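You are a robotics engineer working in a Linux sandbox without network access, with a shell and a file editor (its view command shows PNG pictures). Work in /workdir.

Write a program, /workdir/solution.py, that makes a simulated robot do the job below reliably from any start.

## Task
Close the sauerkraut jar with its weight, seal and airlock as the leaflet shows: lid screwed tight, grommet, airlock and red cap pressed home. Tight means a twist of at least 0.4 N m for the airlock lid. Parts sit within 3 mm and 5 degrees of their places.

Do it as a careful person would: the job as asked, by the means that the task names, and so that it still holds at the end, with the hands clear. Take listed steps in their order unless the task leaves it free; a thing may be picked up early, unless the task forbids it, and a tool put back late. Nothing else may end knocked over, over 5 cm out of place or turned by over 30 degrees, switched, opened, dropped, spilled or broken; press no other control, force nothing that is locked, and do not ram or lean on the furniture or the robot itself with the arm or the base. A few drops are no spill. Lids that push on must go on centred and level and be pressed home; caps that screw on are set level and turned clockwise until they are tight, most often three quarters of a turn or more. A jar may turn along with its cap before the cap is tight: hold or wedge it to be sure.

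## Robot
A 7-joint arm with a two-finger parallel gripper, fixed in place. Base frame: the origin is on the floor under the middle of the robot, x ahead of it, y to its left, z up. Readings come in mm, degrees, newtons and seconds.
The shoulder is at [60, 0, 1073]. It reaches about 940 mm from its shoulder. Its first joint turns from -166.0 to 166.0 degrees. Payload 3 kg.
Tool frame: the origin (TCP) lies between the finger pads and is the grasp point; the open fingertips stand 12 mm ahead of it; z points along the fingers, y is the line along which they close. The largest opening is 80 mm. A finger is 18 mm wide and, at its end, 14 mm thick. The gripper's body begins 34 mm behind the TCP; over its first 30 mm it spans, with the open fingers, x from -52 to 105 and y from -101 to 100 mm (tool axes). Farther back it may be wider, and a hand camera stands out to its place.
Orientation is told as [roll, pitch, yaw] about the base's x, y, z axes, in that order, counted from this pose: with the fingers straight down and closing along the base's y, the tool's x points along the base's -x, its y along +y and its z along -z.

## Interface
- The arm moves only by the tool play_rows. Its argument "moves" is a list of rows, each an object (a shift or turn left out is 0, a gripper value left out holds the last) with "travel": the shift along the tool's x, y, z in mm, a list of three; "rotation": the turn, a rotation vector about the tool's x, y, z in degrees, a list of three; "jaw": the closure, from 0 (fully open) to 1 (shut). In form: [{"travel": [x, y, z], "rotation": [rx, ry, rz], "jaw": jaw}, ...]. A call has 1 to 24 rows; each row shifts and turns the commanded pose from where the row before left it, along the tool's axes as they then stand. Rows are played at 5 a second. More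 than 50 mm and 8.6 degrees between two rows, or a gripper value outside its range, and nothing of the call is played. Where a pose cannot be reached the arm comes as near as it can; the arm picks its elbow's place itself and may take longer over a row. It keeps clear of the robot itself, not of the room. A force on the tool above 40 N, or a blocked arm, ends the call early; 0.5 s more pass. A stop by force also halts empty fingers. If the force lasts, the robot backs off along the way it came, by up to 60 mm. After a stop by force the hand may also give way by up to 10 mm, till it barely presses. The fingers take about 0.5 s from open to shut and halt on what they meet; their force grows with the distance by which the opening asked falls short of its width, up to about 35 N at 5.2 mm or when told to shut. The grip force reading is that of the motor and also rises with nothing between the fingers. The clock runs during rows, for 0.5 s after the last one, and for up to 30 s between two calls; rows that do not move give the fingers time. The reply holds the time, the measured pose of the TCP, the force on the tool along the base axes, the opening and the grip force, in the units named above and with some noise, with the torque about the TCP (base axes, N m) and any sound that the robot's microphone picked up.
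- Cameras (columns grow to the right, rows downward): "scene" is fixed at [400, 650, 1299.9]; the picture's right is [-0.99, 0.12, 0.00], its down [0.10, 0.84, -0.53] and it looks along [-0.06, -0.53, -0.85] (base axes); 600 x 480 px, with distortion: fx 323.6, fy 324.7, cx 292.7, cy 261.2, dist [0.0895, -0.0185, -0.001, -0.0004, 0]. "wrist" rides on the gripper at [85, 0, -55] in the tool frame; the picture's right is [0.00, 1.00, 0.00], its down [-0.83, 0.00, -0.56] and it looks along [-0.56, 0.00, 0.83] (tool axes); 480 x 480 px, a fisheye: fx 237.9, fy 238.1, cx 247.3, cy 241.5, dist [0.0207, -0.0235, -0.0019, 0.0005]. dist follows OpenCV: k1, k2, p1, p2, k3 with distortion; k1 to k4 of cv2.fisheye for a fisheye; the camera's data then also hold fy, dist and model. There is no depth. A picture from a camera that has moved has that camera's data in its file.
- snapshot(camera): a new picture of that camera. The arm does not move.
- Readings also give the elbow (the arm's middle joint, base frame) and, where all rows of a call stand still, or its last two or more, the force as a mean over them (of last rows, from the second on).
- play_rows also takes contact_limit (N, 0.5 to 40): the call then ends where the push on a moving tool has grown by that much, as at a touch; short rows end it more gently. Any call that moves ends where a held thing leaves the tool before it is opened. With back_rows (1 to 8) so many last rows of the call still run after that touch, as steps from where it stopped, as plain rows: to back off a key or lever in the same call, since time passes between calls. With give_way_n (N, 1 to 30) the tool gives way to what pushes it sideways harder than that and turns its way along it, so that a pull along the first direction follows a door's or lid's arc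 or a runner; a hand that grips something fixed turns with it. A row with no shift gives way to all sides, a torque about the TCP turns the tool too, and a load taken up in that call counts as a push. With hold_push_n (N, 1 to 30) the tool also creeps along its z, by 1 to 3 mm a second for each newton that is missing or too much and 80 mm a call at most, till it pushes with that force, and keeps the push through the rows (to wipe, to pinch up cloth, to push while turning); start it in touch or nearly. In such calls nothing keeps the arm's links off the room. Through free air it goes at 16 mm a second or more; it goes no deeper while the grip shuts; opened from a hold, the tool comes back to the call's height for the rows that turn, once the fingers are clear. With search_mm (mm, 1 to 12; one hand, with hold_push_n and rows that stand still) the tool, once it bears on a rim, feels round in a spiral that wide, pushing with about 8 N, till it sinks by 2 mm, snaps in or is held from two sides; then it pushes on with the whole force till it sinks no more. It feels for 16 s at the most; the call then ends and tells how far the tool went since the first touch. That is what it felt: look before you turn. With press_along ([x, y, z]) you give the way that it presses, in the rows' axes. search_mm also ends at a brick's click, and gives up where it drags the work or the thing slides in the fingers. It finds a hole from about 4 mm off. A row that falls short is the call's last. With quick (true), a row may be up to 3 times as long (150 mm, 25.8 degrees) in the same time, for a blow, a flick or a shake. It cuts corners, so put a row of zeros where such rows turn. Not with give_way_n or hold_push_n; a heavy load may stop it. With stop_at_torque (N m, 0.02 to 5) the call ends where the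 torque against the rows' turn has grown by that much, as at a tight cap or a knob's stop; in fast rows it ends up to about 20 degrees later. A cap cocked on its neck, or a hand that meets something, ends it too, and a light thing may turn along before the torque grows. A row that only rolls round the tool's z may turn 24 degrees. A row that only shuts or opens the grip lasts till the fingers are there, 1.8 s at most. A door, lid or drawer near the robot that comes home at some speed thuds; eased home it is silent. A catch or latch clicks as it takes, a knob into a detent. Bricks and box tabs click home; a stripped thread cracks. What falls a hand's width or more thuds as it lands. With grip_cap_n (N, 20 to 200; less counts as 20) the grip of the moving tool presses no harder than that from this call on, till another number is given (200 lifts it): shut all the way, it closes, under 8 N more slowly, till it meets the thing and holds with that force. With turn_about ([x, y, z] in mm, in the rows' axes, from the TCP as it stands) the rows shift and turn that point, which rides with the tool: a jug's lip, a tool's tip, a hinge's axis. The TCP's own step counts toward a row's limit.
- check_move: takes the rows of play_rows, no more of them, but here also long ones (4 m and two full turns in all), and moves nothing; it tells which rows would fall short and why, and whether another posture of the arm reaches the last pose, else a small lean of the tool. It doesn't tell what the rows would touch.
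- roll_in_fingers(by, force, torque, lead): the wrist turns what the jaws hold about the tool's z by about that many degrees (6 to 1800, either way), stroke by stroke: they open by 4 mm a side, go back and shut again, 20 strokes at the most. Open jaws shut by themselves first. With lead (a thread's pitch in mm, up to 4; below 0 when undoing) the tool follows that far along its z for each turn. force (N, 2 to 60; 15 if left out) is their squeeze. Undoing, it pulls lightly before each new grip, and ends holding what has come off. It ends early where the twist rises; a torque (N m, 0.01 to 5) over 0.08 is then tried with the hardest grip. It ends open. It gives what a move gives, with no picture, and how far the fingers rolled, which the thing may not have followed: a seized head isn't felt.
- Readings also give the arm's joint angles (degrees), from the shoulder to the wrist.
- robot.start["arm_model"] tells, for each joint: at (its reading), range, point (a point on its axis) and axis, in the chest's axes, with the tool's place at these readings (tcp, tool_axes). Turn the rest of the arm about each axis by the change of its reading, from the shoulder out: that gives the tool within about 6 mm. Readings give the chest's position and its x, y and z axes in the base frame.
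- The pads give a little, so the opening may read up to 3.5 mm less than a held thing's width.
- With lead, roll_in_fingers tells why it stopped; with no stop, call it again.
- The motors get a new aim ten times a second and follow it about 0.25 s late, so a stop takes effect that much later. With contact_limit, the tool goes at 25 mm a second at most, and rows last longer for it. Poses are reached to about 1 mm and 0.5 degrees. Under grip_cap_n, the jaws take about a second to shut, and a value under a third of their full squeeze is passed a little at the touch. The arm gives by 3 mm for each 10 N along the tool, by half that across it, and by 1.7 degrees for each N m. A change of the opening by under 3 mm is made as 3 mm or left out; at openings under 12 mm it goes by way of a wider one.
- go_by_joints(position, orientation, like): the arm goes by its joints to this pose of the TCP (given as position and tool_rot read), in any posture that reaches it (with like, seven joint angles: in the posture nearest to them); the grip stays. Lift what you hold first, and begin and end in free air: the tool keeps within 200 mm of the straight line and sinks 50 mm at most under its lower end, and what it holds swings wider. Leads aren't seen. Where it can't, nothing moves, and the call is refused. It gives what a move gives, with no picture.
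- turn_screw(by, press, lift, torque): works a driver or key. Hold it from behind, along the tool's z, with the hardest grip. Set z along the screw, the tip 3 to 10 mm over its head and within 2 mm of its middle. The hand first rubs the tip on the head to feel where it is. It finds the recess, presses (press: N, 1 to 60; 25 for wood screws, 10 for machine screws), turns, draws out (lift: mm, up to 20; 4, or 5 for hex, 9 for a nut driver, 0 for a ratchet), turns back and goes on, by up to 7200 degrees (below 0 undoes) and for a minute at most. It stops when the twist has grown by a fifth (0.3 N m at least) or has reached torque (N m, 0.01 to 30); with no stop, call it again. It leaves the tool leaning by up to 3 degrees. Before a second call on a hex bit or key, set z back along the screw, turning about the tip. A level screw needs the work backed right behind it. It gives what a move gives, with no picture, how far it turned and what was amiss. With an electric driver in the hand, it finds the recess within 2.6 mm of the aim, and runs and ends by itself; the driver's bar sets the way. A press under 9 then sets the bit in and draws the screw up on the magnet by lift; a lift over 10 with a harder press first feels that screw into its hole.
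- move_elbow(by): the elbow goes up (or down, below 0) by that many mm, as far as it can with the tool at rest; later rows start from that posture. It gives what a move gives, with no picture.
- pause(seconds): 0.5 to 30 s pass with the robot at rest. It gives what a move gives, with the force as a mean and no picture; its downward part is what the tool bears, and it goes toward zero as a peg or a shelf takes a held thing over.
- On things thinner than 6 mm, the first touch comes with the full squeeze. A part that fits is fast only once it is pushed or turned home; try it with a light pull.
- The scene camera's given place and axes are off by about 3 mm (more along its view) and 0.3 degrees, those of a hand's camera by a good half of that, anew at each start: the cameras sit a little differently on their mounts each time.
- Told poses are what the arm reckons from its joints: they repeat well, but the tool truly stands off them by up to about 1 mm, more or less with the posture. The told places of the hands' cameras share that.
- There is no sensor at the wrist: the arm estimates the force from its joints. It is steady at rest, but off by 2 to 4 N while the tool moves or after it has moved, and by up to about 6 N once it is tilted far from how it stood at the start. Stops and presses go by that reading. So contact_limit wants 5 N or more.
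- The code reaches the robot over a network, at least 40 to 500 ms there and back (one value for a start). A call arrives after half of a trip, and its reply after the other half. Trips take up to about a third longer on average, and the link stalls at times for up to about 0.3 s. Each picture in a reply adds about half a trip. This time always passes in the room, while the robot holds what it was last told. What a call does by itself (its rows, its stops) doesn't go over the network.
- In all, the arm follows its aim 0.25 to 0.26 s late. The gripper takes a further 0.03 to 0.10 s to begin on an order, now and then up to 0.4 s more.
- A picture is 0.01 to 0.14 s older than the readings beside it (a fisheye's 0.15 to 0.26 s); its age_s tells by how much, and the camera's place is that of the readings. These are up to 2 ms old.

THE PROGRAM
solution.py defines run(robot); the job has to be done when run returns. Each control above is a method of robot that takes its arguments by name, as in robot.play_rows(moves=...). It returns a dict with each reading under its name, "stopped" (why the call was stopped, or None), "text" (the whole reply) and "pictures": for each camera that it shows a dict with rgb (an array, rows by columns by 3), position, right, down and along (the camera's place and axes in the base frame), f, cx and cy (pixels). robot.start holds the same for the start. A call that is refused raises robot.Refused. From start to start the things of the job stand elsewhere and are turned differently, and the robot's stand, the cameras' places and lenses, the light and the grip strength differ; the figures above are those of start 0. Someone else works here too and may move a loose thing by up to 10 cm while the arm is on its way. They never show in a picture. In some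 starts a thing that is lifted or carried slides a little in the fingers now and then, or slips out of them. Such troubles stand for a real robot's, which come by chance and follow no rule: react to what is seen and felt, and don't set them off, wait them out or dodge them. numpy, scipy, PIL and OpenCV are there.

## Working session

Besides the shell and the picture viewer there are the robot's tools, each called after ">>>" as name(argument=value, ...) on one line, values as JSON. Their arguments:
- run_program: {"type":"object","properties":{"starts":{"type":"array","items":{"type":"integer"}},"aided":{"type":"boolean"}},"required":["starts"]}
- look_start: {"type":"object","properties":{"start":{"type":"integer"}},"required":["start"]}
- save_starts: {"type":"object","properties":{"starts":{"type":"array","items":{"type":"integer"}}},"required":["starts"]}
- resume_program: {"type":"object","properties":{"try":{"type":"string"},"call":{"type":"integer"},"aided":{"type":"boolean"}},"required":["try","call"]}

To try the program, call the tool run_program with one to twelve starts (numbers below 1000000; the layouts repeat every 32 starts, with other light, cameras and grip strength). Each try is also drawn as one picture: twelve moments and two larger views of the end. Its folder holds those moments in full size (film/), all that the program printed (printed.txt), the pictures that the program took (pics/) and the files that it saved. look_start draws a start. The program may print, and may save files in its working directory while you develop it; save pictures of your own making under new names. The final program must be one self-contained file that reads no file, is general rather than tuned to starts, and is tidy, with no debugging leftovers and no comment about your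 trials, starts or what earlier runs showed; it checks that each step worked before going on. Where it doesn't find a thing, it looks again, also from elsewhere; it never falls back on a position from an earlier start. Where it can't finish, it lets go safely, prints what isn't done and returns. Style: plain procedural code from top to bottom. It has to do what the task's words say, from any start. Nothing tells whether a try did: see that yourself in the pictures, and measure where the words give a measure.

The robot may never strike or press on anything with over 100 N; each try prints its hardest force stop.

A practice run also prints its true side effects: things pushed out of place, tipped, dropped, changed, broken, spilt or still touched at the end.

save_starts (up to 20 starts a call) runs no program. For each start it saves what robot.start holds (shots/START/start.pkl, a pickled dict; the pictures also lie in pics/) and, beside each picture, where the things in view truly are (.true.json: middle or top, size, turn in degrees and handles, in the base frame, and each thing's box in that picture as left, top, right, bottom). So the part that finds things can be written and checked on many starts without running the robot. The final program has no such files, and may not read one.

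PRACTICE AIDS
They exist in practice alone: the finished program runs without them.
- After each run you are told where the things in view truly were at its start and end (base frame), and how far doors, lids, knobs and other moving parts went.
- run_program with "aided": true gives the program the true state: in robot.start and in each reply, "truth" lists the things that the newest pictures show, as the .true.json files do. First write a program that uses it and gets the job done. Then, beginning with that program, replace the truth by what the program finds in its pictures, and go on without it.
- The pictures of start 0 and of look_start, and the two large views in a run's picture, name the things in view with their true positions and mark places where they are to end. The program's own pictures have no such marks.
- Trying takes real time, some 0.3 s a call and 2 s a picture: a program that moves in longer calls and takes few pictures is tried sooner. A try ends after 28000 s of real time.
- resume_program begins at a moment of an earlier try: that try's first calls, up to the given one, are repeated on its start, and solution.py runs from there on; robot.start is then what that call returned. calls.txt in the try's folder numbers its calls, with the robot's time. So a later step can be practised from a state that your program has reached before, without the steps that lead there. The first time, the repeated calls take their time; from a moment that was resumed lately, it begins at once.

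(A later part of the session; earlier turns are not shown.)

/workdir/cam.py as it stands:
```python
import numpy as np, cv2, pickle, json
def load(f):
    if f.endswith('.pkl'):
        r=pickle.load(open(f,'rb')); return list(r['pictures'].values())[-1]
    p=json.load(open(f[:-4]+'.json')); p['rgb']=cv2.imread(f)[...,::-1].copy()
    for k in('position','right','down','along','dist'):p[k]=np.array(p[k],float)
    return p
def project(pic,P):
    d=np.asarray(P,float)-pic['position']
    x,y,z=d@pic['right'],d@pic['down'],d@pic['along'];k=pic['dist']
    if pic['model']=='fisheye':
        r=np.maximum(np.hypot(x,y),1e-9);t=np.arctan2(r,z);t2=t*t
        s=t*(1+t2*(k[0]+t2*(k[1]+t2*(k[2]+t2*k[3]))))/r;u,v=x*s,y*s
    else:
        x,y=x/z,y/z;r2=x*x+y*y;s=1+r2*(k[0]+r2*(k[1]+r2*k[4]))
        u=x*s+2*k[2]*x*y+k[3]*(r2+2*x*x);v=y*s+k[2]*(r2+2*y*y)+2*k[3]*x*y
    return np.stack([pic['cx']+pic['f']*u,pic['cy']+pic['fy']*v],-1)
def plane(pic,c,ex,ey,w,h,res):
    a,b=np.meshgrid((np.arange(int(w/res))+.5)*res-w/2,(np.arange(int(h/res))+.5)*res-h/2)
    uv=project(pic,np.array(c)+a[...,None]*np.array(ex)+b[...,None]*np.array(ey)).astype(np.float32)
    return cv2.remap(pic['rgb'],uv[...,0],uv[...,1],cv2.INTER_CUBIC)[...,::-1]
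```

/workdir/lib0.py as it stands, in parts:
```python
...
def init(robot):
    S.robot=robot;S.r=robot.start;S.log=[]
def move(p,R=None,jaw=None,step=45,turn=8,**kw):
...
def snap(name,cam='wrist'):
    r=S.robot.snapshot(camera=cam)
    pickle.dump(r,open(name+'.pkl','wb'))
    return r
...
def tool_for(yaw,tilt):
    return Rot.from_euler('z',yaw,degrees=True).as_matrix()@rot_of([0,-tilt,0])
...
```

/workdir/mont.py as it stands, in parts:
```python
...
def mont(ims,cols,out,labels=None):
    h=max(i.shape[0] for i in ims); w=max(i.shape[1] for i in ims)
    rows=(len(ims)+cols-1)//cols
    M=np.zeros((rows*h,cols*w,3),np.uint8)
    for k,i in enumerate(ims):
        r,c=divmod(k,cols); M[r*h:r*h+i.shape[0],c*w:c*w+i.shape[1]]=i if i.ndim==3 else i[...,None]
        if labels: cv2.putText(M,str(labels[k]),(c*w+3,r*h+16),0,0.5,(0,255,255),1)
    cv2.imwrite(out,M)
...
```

View /workdir/tmp/a.png

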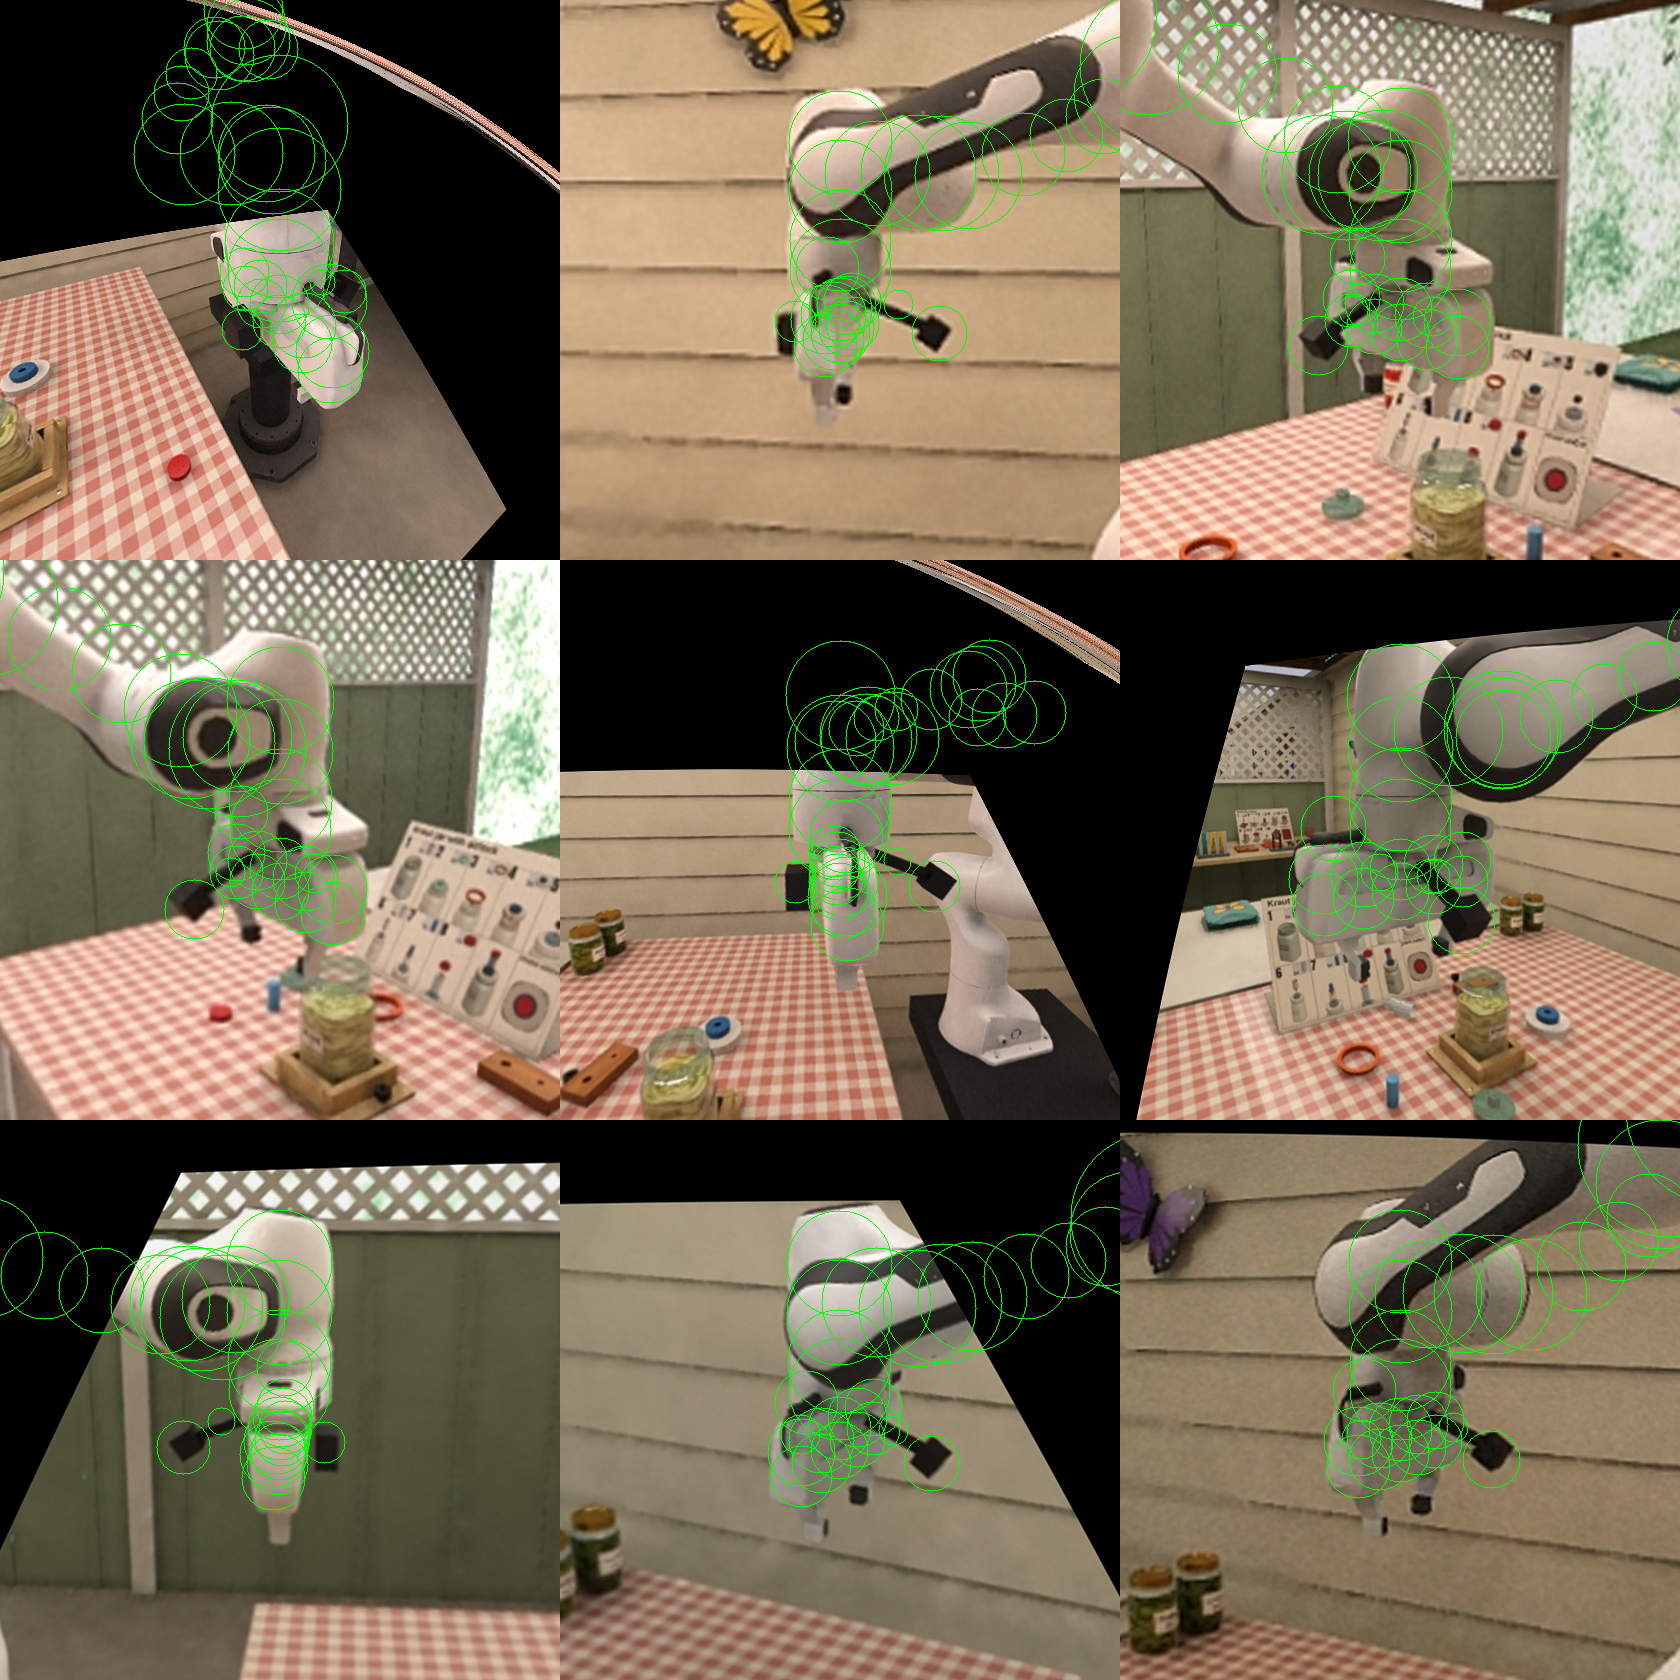

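```bash
cd /workdir; cat > kin0.py <<'E'
import numpy as np
from scipy.spatial.transform import Rotation as Rot
from types import SimpleNamespace
arm=SimpleNamespace()
def unit(v): return v/np.linalg.norm(v,axis=-1,keepdims=True)
def setup_arm(start):
    m=start['arm_model'];ch=np.array(start['chest position'])
    arm.at=np.array(m['at']);arm.low,arm.high=np.array(m['range']).T
    arm.points=np.array(m['point'])+ch;arm.axes=unit(np.array(m['axis']))
    arm.tcp=np.array(m['tcp'])+ch;arm.rot=np.array(m['tool_axes']).T
def forward(q):
    R=np.tile(np.eye(3),(len(q),1,1));t=np.zeros((len(q),3));links=[]
    for j in range(7):
        T=Rot.from_rotvec(np.radians(q[:,j]-arm.at[j])[:,None]*arm.axes[j]).as_matrix()
        t=t+np.einsum('nij,nj->ni',R,arm.points[j]-T@arm.points[j]);R=R@T;links.append((R,t))
    return R@arm.tcp+t,R@arm.rot,links
def inverse(p,R,q,steps=12,w=200.):
    q=q.copy()
    for _ in range(steps):
        p0,R0,links=forward(q)
        e=np.hstack([p-p0,w*Rot.from_matrix(R@R0.transpose(0,2,1)).as_rotvec()])
        J=np.zeros((len(q),6,7))
        for j,(A,t) in enumerate(links):
            a=A@arm.axes[j];J[:,:3,j]=np.cross(a,p0-A@arm.points[j]-t);J[:,3:,j]=w*a
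        d=np.degrees(np.einsum('nij,ni->nj',J,np.linalg.solve(J@J.transpose(0,2,1)+100*np.eye(6),e[...,None])[...,0]))
        q=np.clip(q+d/np.maximum(1,abs(d).max(1,keepdims=True)/20),arm.low,arm.high)
    return q,np.linalg.norm(e,axis=1)
E
python3 - <<'E'
import re,pickle,ast
from kin0 import *
np.set_printoptions(precision=1,suppress=True,linewidth=200)
for run,s in(('004_start0',0),('005_start26',26)):
    d=pickle.load(open(f'shots/{s}/start.pkl','rb'));setup_arm(d)
    Q=[d['joint angles']]+[ast.literal_eval(m) for m in re.findall(r' J (\[.*?\])',open(f'runs/{run}/printed.txt').read())]
    Q=np.array(Q);p,R,_=forward(Q)
    q=Q[:-1].copy();rv=Rot.from_matrix(R[1:]@R[:-1].transpose(0,2,1)).as_rotvec()
    for f in np.linspace(0,1,21)[1:]:
        q,e=inverse(p[:-1]+f*(p[1:]-p[:-1]),Rot.from_rotvec(rv*f).as_matrix()@R[:-1],q,3)
    for a,b,c in list(zip(Q[:-1],Q[1:],q))[:22]: print(b,'dq3',round(b[2]-a[2],1),'pred err',(c-b)[[0,2,4]])
E
cat lib0.py > solution.py; cat >> solution.py <<'E'
def run(robot):
    init(robot)
    R=tool_for(0,0)
    for tgt in([595,50,1000],[595,50,960],[500,200,900]):
        for i in range(5): move(tgt,R)
    for i in range(8):
        r=robot.play_rows(moves=[{'travel':[0.3,0,0]}]);print(r['position'],r['tool_rot'],r['ft_force'])
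    for i in range(3):
        r=robot.play_rows(moves=[{}]*3);print(r['position'],r['tool_rot'],r['ft_force'])
    for i in range(3):
        for s in(1,-1):
            r=robot.play_rows(moves=[{'travel':[0,0,-s*40]}]);print(r['position'],r['tool_rot'],r['ft_force'])
    print(r['text'])
    print(robot.check_move(moves=[{'travel':[-600,0,0]}]))
    print(robot.check_move(moves=[{'travel':[-60,0,0]}]))
    r=robot.go_by_joints(position=[600,100,1100],orientation=[0,0,0],like=[50,20,-60,110,20,60,0]);print(r['text'])
    for i in range(3):
        r=robot.play_rows(moves=[{}]*10);print(r['position'],r['joint angles'])
    r=robot.play_rows(moves=[{'travel':[0,0,10]}]*10);print(r['position'],r['joint angles'])
    r=robot.play_rows(moves=[{'travel':[0,0,-10]}]*10);print(r['position'],r['joint angles'])
    r=robot.go_by_joints(position=[600,100,1100],orientation=[0,0,0],like=[-30,20,60,110,-20,60,0]);print(r['text'])
    r=robot.play_rows(moves=[{'jaw':1}]);print(r['text']);snap('shut')
    r=robot.play_rows(moves=[{'jaw':.5}]);print(r['opening']);snap('half')
E
```

```text
[43.8 22.3 -8.9 86.9  3.6 71.2 34.4] dq3 -10.5 pred err [ 2.1 -2.6  1. ]
[ 43.2  43.  -16.   77.2  -3.9  39.7  35.9] dq3 -7.1 pred err [-1.   1.3 -1.3]
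[ 36.   44.7 -14.4  77.6  -1.9  36.   28.8] dq3 1.6 pred err [ 0.1 -0.2  0.2]
[ 37.8  74.4 -14.   22.7  -1.5  63.1  36.9] dq3 0.4 pred err [ 1.2 -0.1 -0.4]
[ 41.9  33.2 -10.   81.9   6.1  65.3  30.9] dq3 4.0 pred err [-10.9   5.7   1.4]
[33.3 78.5 -6.9 23.6  6.9 78.  30.4] dq3 3.1 pred err [ 0.9 -1.1  1.1]
[41.2 58.4 -4.9 63.5  4.7 58.1 36.2] dq3 2.0 pred err [-4.9 -1.9  2.1]
[ 49.6  16.6  -4.2 138.8   3.   24.8  42.9] dq3 0.7 pred err [ 0.9 -0.8  0.6]
[ 46.9  -2.7  -5.  125.   -0.2  57.9  42.1] dq3 -0.8 pred err [ 1.5 -1.5 -0.1]
[ 36.8  13.8 -19.4 104.6   5.   62.4  15.6] dq3 -14.4 pred err [-3.3  3.6 -1. ]
[ 35.5  19.7 -17.8 110.2   7.5  51.1  14. ] dq3 1.6 pred err [ 0.6 -0.6  0.3]
[ 35.4  14.  -18.1 104.2   4.9  62.8  16. ] dq3 -0.3 pred err [ 0.6 -0.7  0.2]
[ 20.2   9.2 -25.9 111.1   4.8  60.7  -8.2] dq3 -7.8 pred err [ 1.6 -1.7  0.4]
[ 16.8  30.3 -21.  117.9  18.3  34.8 -16.6] dq3 4.9 pred err [-1.1  1.1 -1. ]
[ 12.7  59.  -18.2  63.1  17.7  60.6  -5.8] dq3 2.8 pred err [-0.1  0.2 -0.2]
[ 10.8  48.6 -18.6  50.   14.3  82.9  -3.5] dq3 -0.4 pred err [ 0.7 -1.5  1.1]
[ 23.2  62.9 -19.8  23.8  17.7  94.3  64.2] dq3 -1.2 pred err [ 1.9 -1.8  0.9]
[ 39.2  42.8 -22.4  76.2  16.6  64.1  75.1] dq3 -2.6 pred err [-25.7   6.8   7.2]
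[ 25.2  67.4 -23.6  49.   23.6  67.4  95.9] dq3 -1.2 pred err [ 0.2 -0.5  0.5]
[ 14.8 -11.8 -29.3 133.3  -6.8  57.2 -10.3] dq3 0.2 pred err [ 0.1 -0.1 -0. ]
[ -0.8 -24.8 -16.6 157.5 -26.7  17.8  25.7] dq3 12.7 pred err [ 0. -0. -0.]
[ -72.2   33.9   46.4  140.5 -135.    21.8  115.5] dq3 63.0 pred err [ 5.  -4.2 -1.8]
[ -7.5 -24.4  -9.  157.9 -18.5  17.2  19.4] dq3 -55.4 pred err [ 1.8 -2.1 -2.2]
[ -3.4  14.5 -15.1 109.7   4.9  36.3  -0.8] dq3 -6.1 pred err [ 0.1 -0.1  0. ]
[ -9.7  42.5  -6.7 110.2  13.7   7.1  -7.3] dq3 8.4 pred err [-0.1  0.1 -0.3]
[ -4.4  15.6 -14.4 109.6   5.3  35.4  -1.4] dq3 -7.7 pred err [ 0.9 -1.   0.5]
[  8.5  14.2 -12.2 109.8  -5.1  37.3  21. ] dq3 2.2 pred err [ 0.3 -0.3  0.1]
[  5.9  34.8  -9.5 113.1  -2.5  14.1  21.2] dq3 2.7 pred err [ 0.2 -0.2  0.4]
[  8.8  13.8 -12.3 110.1  -5.1  37.4  21.3] dq3 -2.8 pred err [-0.3  0.4 -0.1]
[ 13.2 -16.4  -6.8 142.7  -4.7  43.8   9.5] dq3 5.5 pred err [ 0.8 -0.8 -0.3]
[ 12.8   4.1  -6.5 149.7  -1.2  16.1   7.5] dq3 0.3 pred err [ 0.9 -0.9  0.2]
[ 12.2 -16.6  -5.7 142.7  -3.7  43.8   9. ] dq3 0.8 pred err [ 0.4 -0.4 -0.2]
[ 12.2 -10.9  -6.1 136.9  -3.4  44.4   8.2] dq3 -0.4 pred err [ 0. -0. -0.]
[ 11.9  -2.4  -6.1 142.7  -2.2  29.5   7.7] dq3 0.0 pred err [ 0.4 -0.4 -0. ]
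[ 11.7 -11.3  -5.6 137.6  -2.9  43.4   8. ] dq3 0.5 pred err [ 0.2 -0.2 -0. ]
[ 32.7 -36.1 -17.4 160.1   5.2  39.8 -46.8] dq3 -11.8 pred err [-1.7  1.8  1.7]
[  78.8   29.8  -49.5  150.4  108.8   31.7 -129.3] dq3 -32.1 pred err [ 3.8 -3.3  0.4]
[ 35.5 -36.6 -20.3 159.8   2.1  40.3 -43.8] dq3 29.2 pred err [-1.6  1.7  1.7]
[ 42.6  13.5  -9.6 113.    1.5  28.6   2.4] dq3 10.7 pred err [ 1.6 -1.6  0.7]
[ 38.1  44.8  -3.4 111.3   8.5  -1.1  -2.5] dq3 6.2 pred err [-0.4  0.2 -1.9]
[ 43.9  13.6 -10.6 112.8   1.7  28.8   2.6] dq3 -7.2 pred err [ 1.2 -1.3  0.6]
```

>>> run_program(starts=[26], aided=true)

```text
start 26: the program ran to its end; ended at 50 s after 45 calls; force stops 0; side effects: none; picture: runs/006_start26/film.png
truly, at the start (base frame, mm): glass pickling weight middle [440.0, 160.0, 758.0], turned 167.0 degrees; jar seal middle [754.0, 223.0, 746.0], turned 80.0 degrees; airlock float middle [658.0, 210.0, 765.0], turned 80.0 degrees; airlock lid middle [549.0, -131.0, 758.0], turned 157.0 degrees; rubber grommet middle [731.0, -46.0, 749.0], turned -78.0 degrees; airlock body middle [704.0, -206.0, 757.0], turned 63.0 degrees; airlock cap middle [627.0, 373.0, 746.0], turned 11.0 degrees; sauerkraut jar middle [595.0, 50.0, 832.0], turned -90.0 degrees; drying block middle [795.0, -110.0, 752.0], turned -90.0 degrees
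truly, at the end (base frame, mm): glass pickling weight middle [440.0, 160.0, 758.0], turned 167.0 degrees; jar seal middle [754.0, 223.0, 746.0], turned 80.0 degrees; airlock float middle [658.0, 210.0, 765.0], turned 80.0 degrees; airlock lid middle [549.0, -131.0, 758.0], turned 157.0 degrees; rubber grommet middle [731.0, -46.0, 749.0], turned -78.0 degrees; airlock body middle [704.0, -206.0, 757.0], turned 63.0 degrees; airlock cap middle [627.0, 373.0, 746.0], turned 11.0 degrees; sauerkraut jar middle [595.0, 50.0, 832.0], turned -90.0 degrees; airlock leaflet middle [929.0, 204.0, 873.0], turned -89.0 degrees
airlock float', 'centre': [658.0, 210.0, 765.0], 'size': [22.0, 22.0, 50.0], 'yaw': 80.0, 'tilt': 0, 'foot_top_z': [740.0, 790.0]}, {'name': 'airlock lid', 'centre': [549.0, -131.0, 758.0], 'size': [93.0, 93.0, 37.0], 'yaw': 157.0, 'tilt': 0, 'foot_top_z': [740.0, 777.0]}, {'name': 'rubber grommet', 'centre': [731.0, -46.0, 749.0], 'size': [24.0, 23.0, 19.0], 'yaw': -78.0, 'tilt': 0, 'foot_top_z': [740.0, 759.0]}, {'name': 'airlock body', 'centre': [704.0, -206.0, 757.0], 'size': [34.0, 34.0, 84.0], 'yaw': 63.0, 'tilt': 90, 'foot_top_z': [740.0, 774.0]}, {'name': 'airlock cap', 'centre': [627.0, 373.0, 746.0], 'size': [40.0, 40.0, 13.0], 'yaw': 11.0, 'tilt': 0, 'foot_top_z': [740.0, 753.0]}, {'name': 'sauerkraut jar', 'centre': [595.0, 50.0, 832.0], 'size': [88.0, 88.0, 168.0], 'yaw': -90.0, 'tilt': 0, 'foot_top_z': [748.0, 916.0]}, {'name': 'airlock leaflet', 'centre': [929.0, 204.0, 873.0], 'size': [420.0, 193.0, 265.0], 'yaw': -89.0, 'tilt': 0, 'foot_top_z': [740.0, 1005.0]}], 'pictures': {}}
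clock: 30.5
position: [600.0, 100.7, 1100.1]
tool_rot: [-0.2, -0.1, 0.3]
ft_force: [-0.6, 1.2, -1.2]
torque: [-0.14, -0.06, 0.08]
opening: 80.0
finger_force: 0.0
joint angles: [71.1, -2.0, -59.9, 115.4, -2.1, 65.6, 11.8]
elbow: [137.1, 6.1, 1389.9]
chest position: [-0.1, -0.1, 1073.0]
chest axes: [[1.0, -0.0001, 0.0], [0.0001, 1.0, -0.0001], [0.0, 0.0001, 1.0]]
[600.1, 100.3, 1100.1] [71.0, -2.0, -59.8, 115.4, -2.1, 65.5, 11.8]
[600.1, 100.2, 1100.0] [71.0, -2.0, -59.8, 115.4, -2.1, 65.5, 11.8]
[600.1, 100.2, 1100.1] [71.0, -2.0, -59.8, 115.4, -2.1, 65.5, 11.8]
[599.9, 99.3, 1000.0] [70.0, 9.7, -60.9, 123.5, 10.6, 52.1, 2.8]
[600.4, 100.0, 1100.2] [71.7, -2.0, -60.5, 115.4, -2.1, 65.5, 11.9]
clock: 47.4
position: [600.1, 100.2, 1100.0]
tool_rot: [-0.1, -0.2, 0.2]
ft_force: [0.0, 0.7, 1.6]
torque: [-0.14, 0.16, 0.09]
opening: 80.0
finger_force: 0.0
joint angles: [-18.4, -1.2, 28.7, 115.5, 0.4, 65.3, 10.0]
elbow: [135.0, 16.9, 1390.1]
chest position: [-0.1, -0.2, 1073.0]
chest axes: [[1.0, 0.0, 0.0], [0.0, 1.0, 0.0], [0.0, 0.0, 1.0]]
clock: 48.6
position: [600.1, 100.1, 1100.0]
tool_rot: [-0.1, -0.2, 0.2]
ft_force: [0.1, 0.7, 1.7]
mean force: [0.03, 0.67, 1.7]
torque: [-0.14, 0.17, 0.09]
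opening: 0.0
finger_force: 22.7
joint angles: [-18.4, -1.2, 28.7, 115.5, 0.4, 65.3, 10.0]
elbow: [135.0, 16.9, 1390.1]
joints allow a turn about the tool's z of: [100.0, -210.0]
chest position: [-0.1, -0.2, 1073.0]
chest axes: [[1.0, 0.0, 0.0], [0.0, 1.0, 0.0], [0.0, 0.0, 1.0]]
40.2
```

```bash
cd /workdir; head -50 runs/006_start26/printed.txt | cut -c1-330 | sed 's/open 80.0.*//' | grep -v '^chest\|^elbow'
```

```text
move [ 595.   50. 1000.] err [ 0.1  0.4 -0.1] [-0.1  0.1  0. ] F [1.4, -0.1, 0.0] T [0.06, 0.21, 0.12] 
move [ 595.   50. 1000.] err [0.1 0.2 0.4] [0. 0. 0.] F [1.4, 0.2, -0.1] T [0.03, 0.16, 0.11] 
move [ 595.   50. 1000.] err [0.1 0.2 0.4] [0. 0. 0.] F [1.3, 0.2, -0.1] T [0.04, 0.15, 0.11] 
move [ 595.   50. 1000.] err [-0.1 -0.7 -0.7] [0. 0. 0.] F [1.4, 0.5, 0.3] T [-0.04, 0.21, 0.06] 
move [ 595.   50. 1000.] err [0.  0.3 0.5] [0. 0. 0.] F [1.2, 1.0, -0.3] T [-0.13, 0.34, 0.01] 
move [595.  50. 960.] err [ 0.7 -0.9  0.5] [0.1 0.  0. ] F [1.1, 1.4, 1.7] T [-0.23, 0.2, 0.11] 
move [595.  50. 960.] err [-0.5  0.4 -0.1] [0. 0. 0.] F [1.2, 0.7, 0.8] T [-0.14, 0.16, 0.03] 
move [595.  50. 960.] err [ 0.   0.3 -0.1] [0. 0. 0.] F [0.9, 0.6, 0.9] T [-0.12, 0.1, 0.04] 
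move [595.  50. 960.] err [ 0.3  0.2 -0.2] [0. 0. 0.] F [0.7, 0.2, 0.6] T [-0.1, 0.14, 0.06] 
move [595.  50. 960.] err [-0.4 -0.5  0.1] [0. 0. 0.] F [1.3, 0.3, 0.0] T [-0.03, 0.29, 0.01] 
move [500. 200. 900.] err [-0.6  0.2 -0.2] [-0.1 -0.1 -0.1] F [0.6, 0.9, 0.3] T [-0.14, 0.17, 0.17] 
move [500. 200. 900.] err [ 1.2  0.3 -0.2] [0.  0.1 0. ] F [0.4, 0.9, 0.3] T [-0.08, 0.15, 0.18] 
move [500. 200. 900.] err [-0.1  0.3  0. ] [0. 0. 0.] F [0.7, 0.5, 0.6] T [-0.03, 0.07, 0.08] 
move [500. 200. 900.] err [ 0.2 -0.7 -0.1] [0. 0. 0.] F [0.6, 1.2, 0.4] T [-0.12, 0.05, 0.09] 
move [500. 200. 900.] err [ 0.1  0.3 -0.3] [0. 0. 0.] F [0.6, 1.4, 0.3] T [-0.15, 0.06, 0.09] 
[499.0, 200.3, 901.0] [0.0, 0.0, 0.0] [0.7, 1.4, 0.4]
[499.1, 200.3, 901.0] [0.0, 0.0, 0.0] [0.7, 1.5, 0.4]
[499.1, 200.3, 901.0] [0.0, 0.0, 0.0] [0.8, 1.5, 0.3]
[498.1, 200.6, 900.8] [0.0, 0.0, 0.0] [1.5, 1.8, 0.1]
[498.1, 200.6, 900.8] [0.0, 0.0, 0.0] [1.6, 1.7, 0.1]
[498.1, 200.6, 900.8] [0.0, 0.0, 0.0] [1.6, 1.8, 0.1]
[498.1, 200.6, 900.8] [0.0, 0.0, 0.0] [1.6, 1.7, 0.1]
[497.1, 200.7, 900.7] [0.0, 0.0, 0.0] [2.2, 1.6, -0.1]
[497.1, 200.6, 900.7] [0.0, 0.0, 0.0] [2.1, 1.6, -0.3]
[497.1, 200.7, 900.7] [0.0, 0.0, 0.0] [2.2, 1.6, -0.1]
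[497.1, 200.6, 900.7] [0.0, 0.0, 0.0] [2.2, 1.6, -0.2]
[496.7, 199.6, 940.7] [0.0, 0.0, 0.0] [0.8, 1.4, -0.8]
[497.8, 200.8, 899.9] [0.0, 0.1, 0.0] [-0.9, 1.2, 0.3]
[496.7, 199.9, 939.9] [0.0, 0.0, 0.0] [1.6, -0.1, -1.4]
[497.9, 200.4, 900.4] [0.0, 0.0, 0.0] [0.5, 1.3, 0.1]
[497.1, 199.8, 940.4] [0.0, 0.0, 0.0] [0.4, 0.8, 0.3]
[497.1, 200.6, 900.6] [0.0, 0.0, -0.1] [0.3, 0.5, 2.1]
clock: 28.1
position: [497.1, 200.6, 900.6]
tool_rot: [0.0, 0.0, -0.1]
ft_force: [0.3, 0.5, 2.1]
torque: [-0.08, 0.13, 0.2]
opening: 80.0
finger_force: 0.1
joint angles: [32.0, 5.2, -7.3, 141.0, 1.3, 33.9, 23.8]
joints allow a turn about the tool's z of: [90.0, -230.0]
{'stopped': None, 'text': 'would fall short: row 1 (row 1: the arm is stretched; short by 256.0 mm and 0.0 degrees; no clear posture reaches the last pose from here)', 'would fall short': 'row 1 (row 1: the arm is stretched; short by 256.0 mm and 0.0 degrees; no clear posture reaches the last pose from here)', 'truth': [{'name':
{'stopped': None, 'text': 'every row is in reach', 'every row is in reach': '', 'truth': [{'name': 'glass pickling weight', 'centre': [440.0, 160.0, 758.0], 'size': [70.0, 70.0, 36.0], 'yaw': 167.0, 'tilt': 0, 'foot_top_z': [740.0, 776.0]}, {'name': 'jar seal', 'centre': [754.0, 223.0, 746.0], 'size': [83.0, 83.0, 13.0], 'yaw': 
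clock: 30.5
position: [600.0, 100.7, 1100.1]
tool_rot: [-0.2, -0.1, 0.3]
ft_force: [-0.6, 1.2, -1.2]
```

```bash
cd /workdir; cat >> cam.py <<'E'
def aimed(p,c,w,n=520):
    c=np.array(c,float);d=c-p['position'];D=np.linalg.norm(d);d/=D
    ex=np.cross(d,[0,0,1]);ex/=np.linalg.norm(ex);ey=np.cross(d,ex)
    im=plane(p,c,ex,ey,w,w,w/n).copy()
    def to(P):
        v=np.asarray(P,float)-p['position'];k=D/(v@d)*n/w
        return np.stack([v@ex*k+n/2-.5,v@ey*k+n/2-.5],-1)
    return im,to
def ringpts(c,r,h,axis=(0,0,1),half=0,n=72):
    a=np.array(axis,float);u=np.cross(a,[0,1,0] if abs(a[2])>.9 else [0,0,1]);u/=np.linalg.norm(u);v=np.cross(a,u)
    t=(np.arange(n)+.5)*2*np.pi/n
    return np.array(c,float)+h*a+(r*np.cos(t)+half*np.sign(np.cos(t)))[:,None]*u+(r*np.sin(t)+half*np.sign(np.sin(t)))[:,None]*v
def draw(im,uv,col=(0,255,0)):
    cv2.polylines(im,[(uv*16).astype(np.int32)],True,col,1,cv2.LINE_AA,4)
E
python3 - <<'E'
from cam import *; from mont import mont
ims=[]
J=[(0,8,75),(0,40,60),(0,40,46),(24,126,18),(37.5,176,0),(41.5,176,0),(41.5,155,0)]
for f,c in[('004_start0/jar0',[645,200,740]),('004_start0/body0',[645,200,740]),('005_start26/jar2',[595,50,740])]:
    p=load(f'runs/{f}.pkl');im,to=aimed(p,np.add(c,[0,0,90 if 'start0' in f else 150]),230 if 'start0' in f else 130,600)
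    for r,h,half in J: draw(im,to(ringpts(c,r,h,half=half)))
    ims.append(im)
M={'lid':([549,-131,740],110,[(46.5,0),(46.5,21),(23,21),(23,37),(7.5,37)]),'weight':([440,160,740],100,[(35,0),(35,14),(11,14),(11,36)]),'seal':([754,223,740],100,[(37,0),(33,0),(41.5,10),(41.5,13),(33,13)])}
for n,(c,w,rs) in M.items():
    p=load(f'runs/005_start26/{n}.pkl');im,to=aimed(p,np.add(c,[0,0,15]),w,600)
    for r,h in rs: draw(im,to(ringpts(c,r,h)))
    ims.append(im)
mont(ims,3,'tmp/a.png')
E
```

```text
(no output)
```

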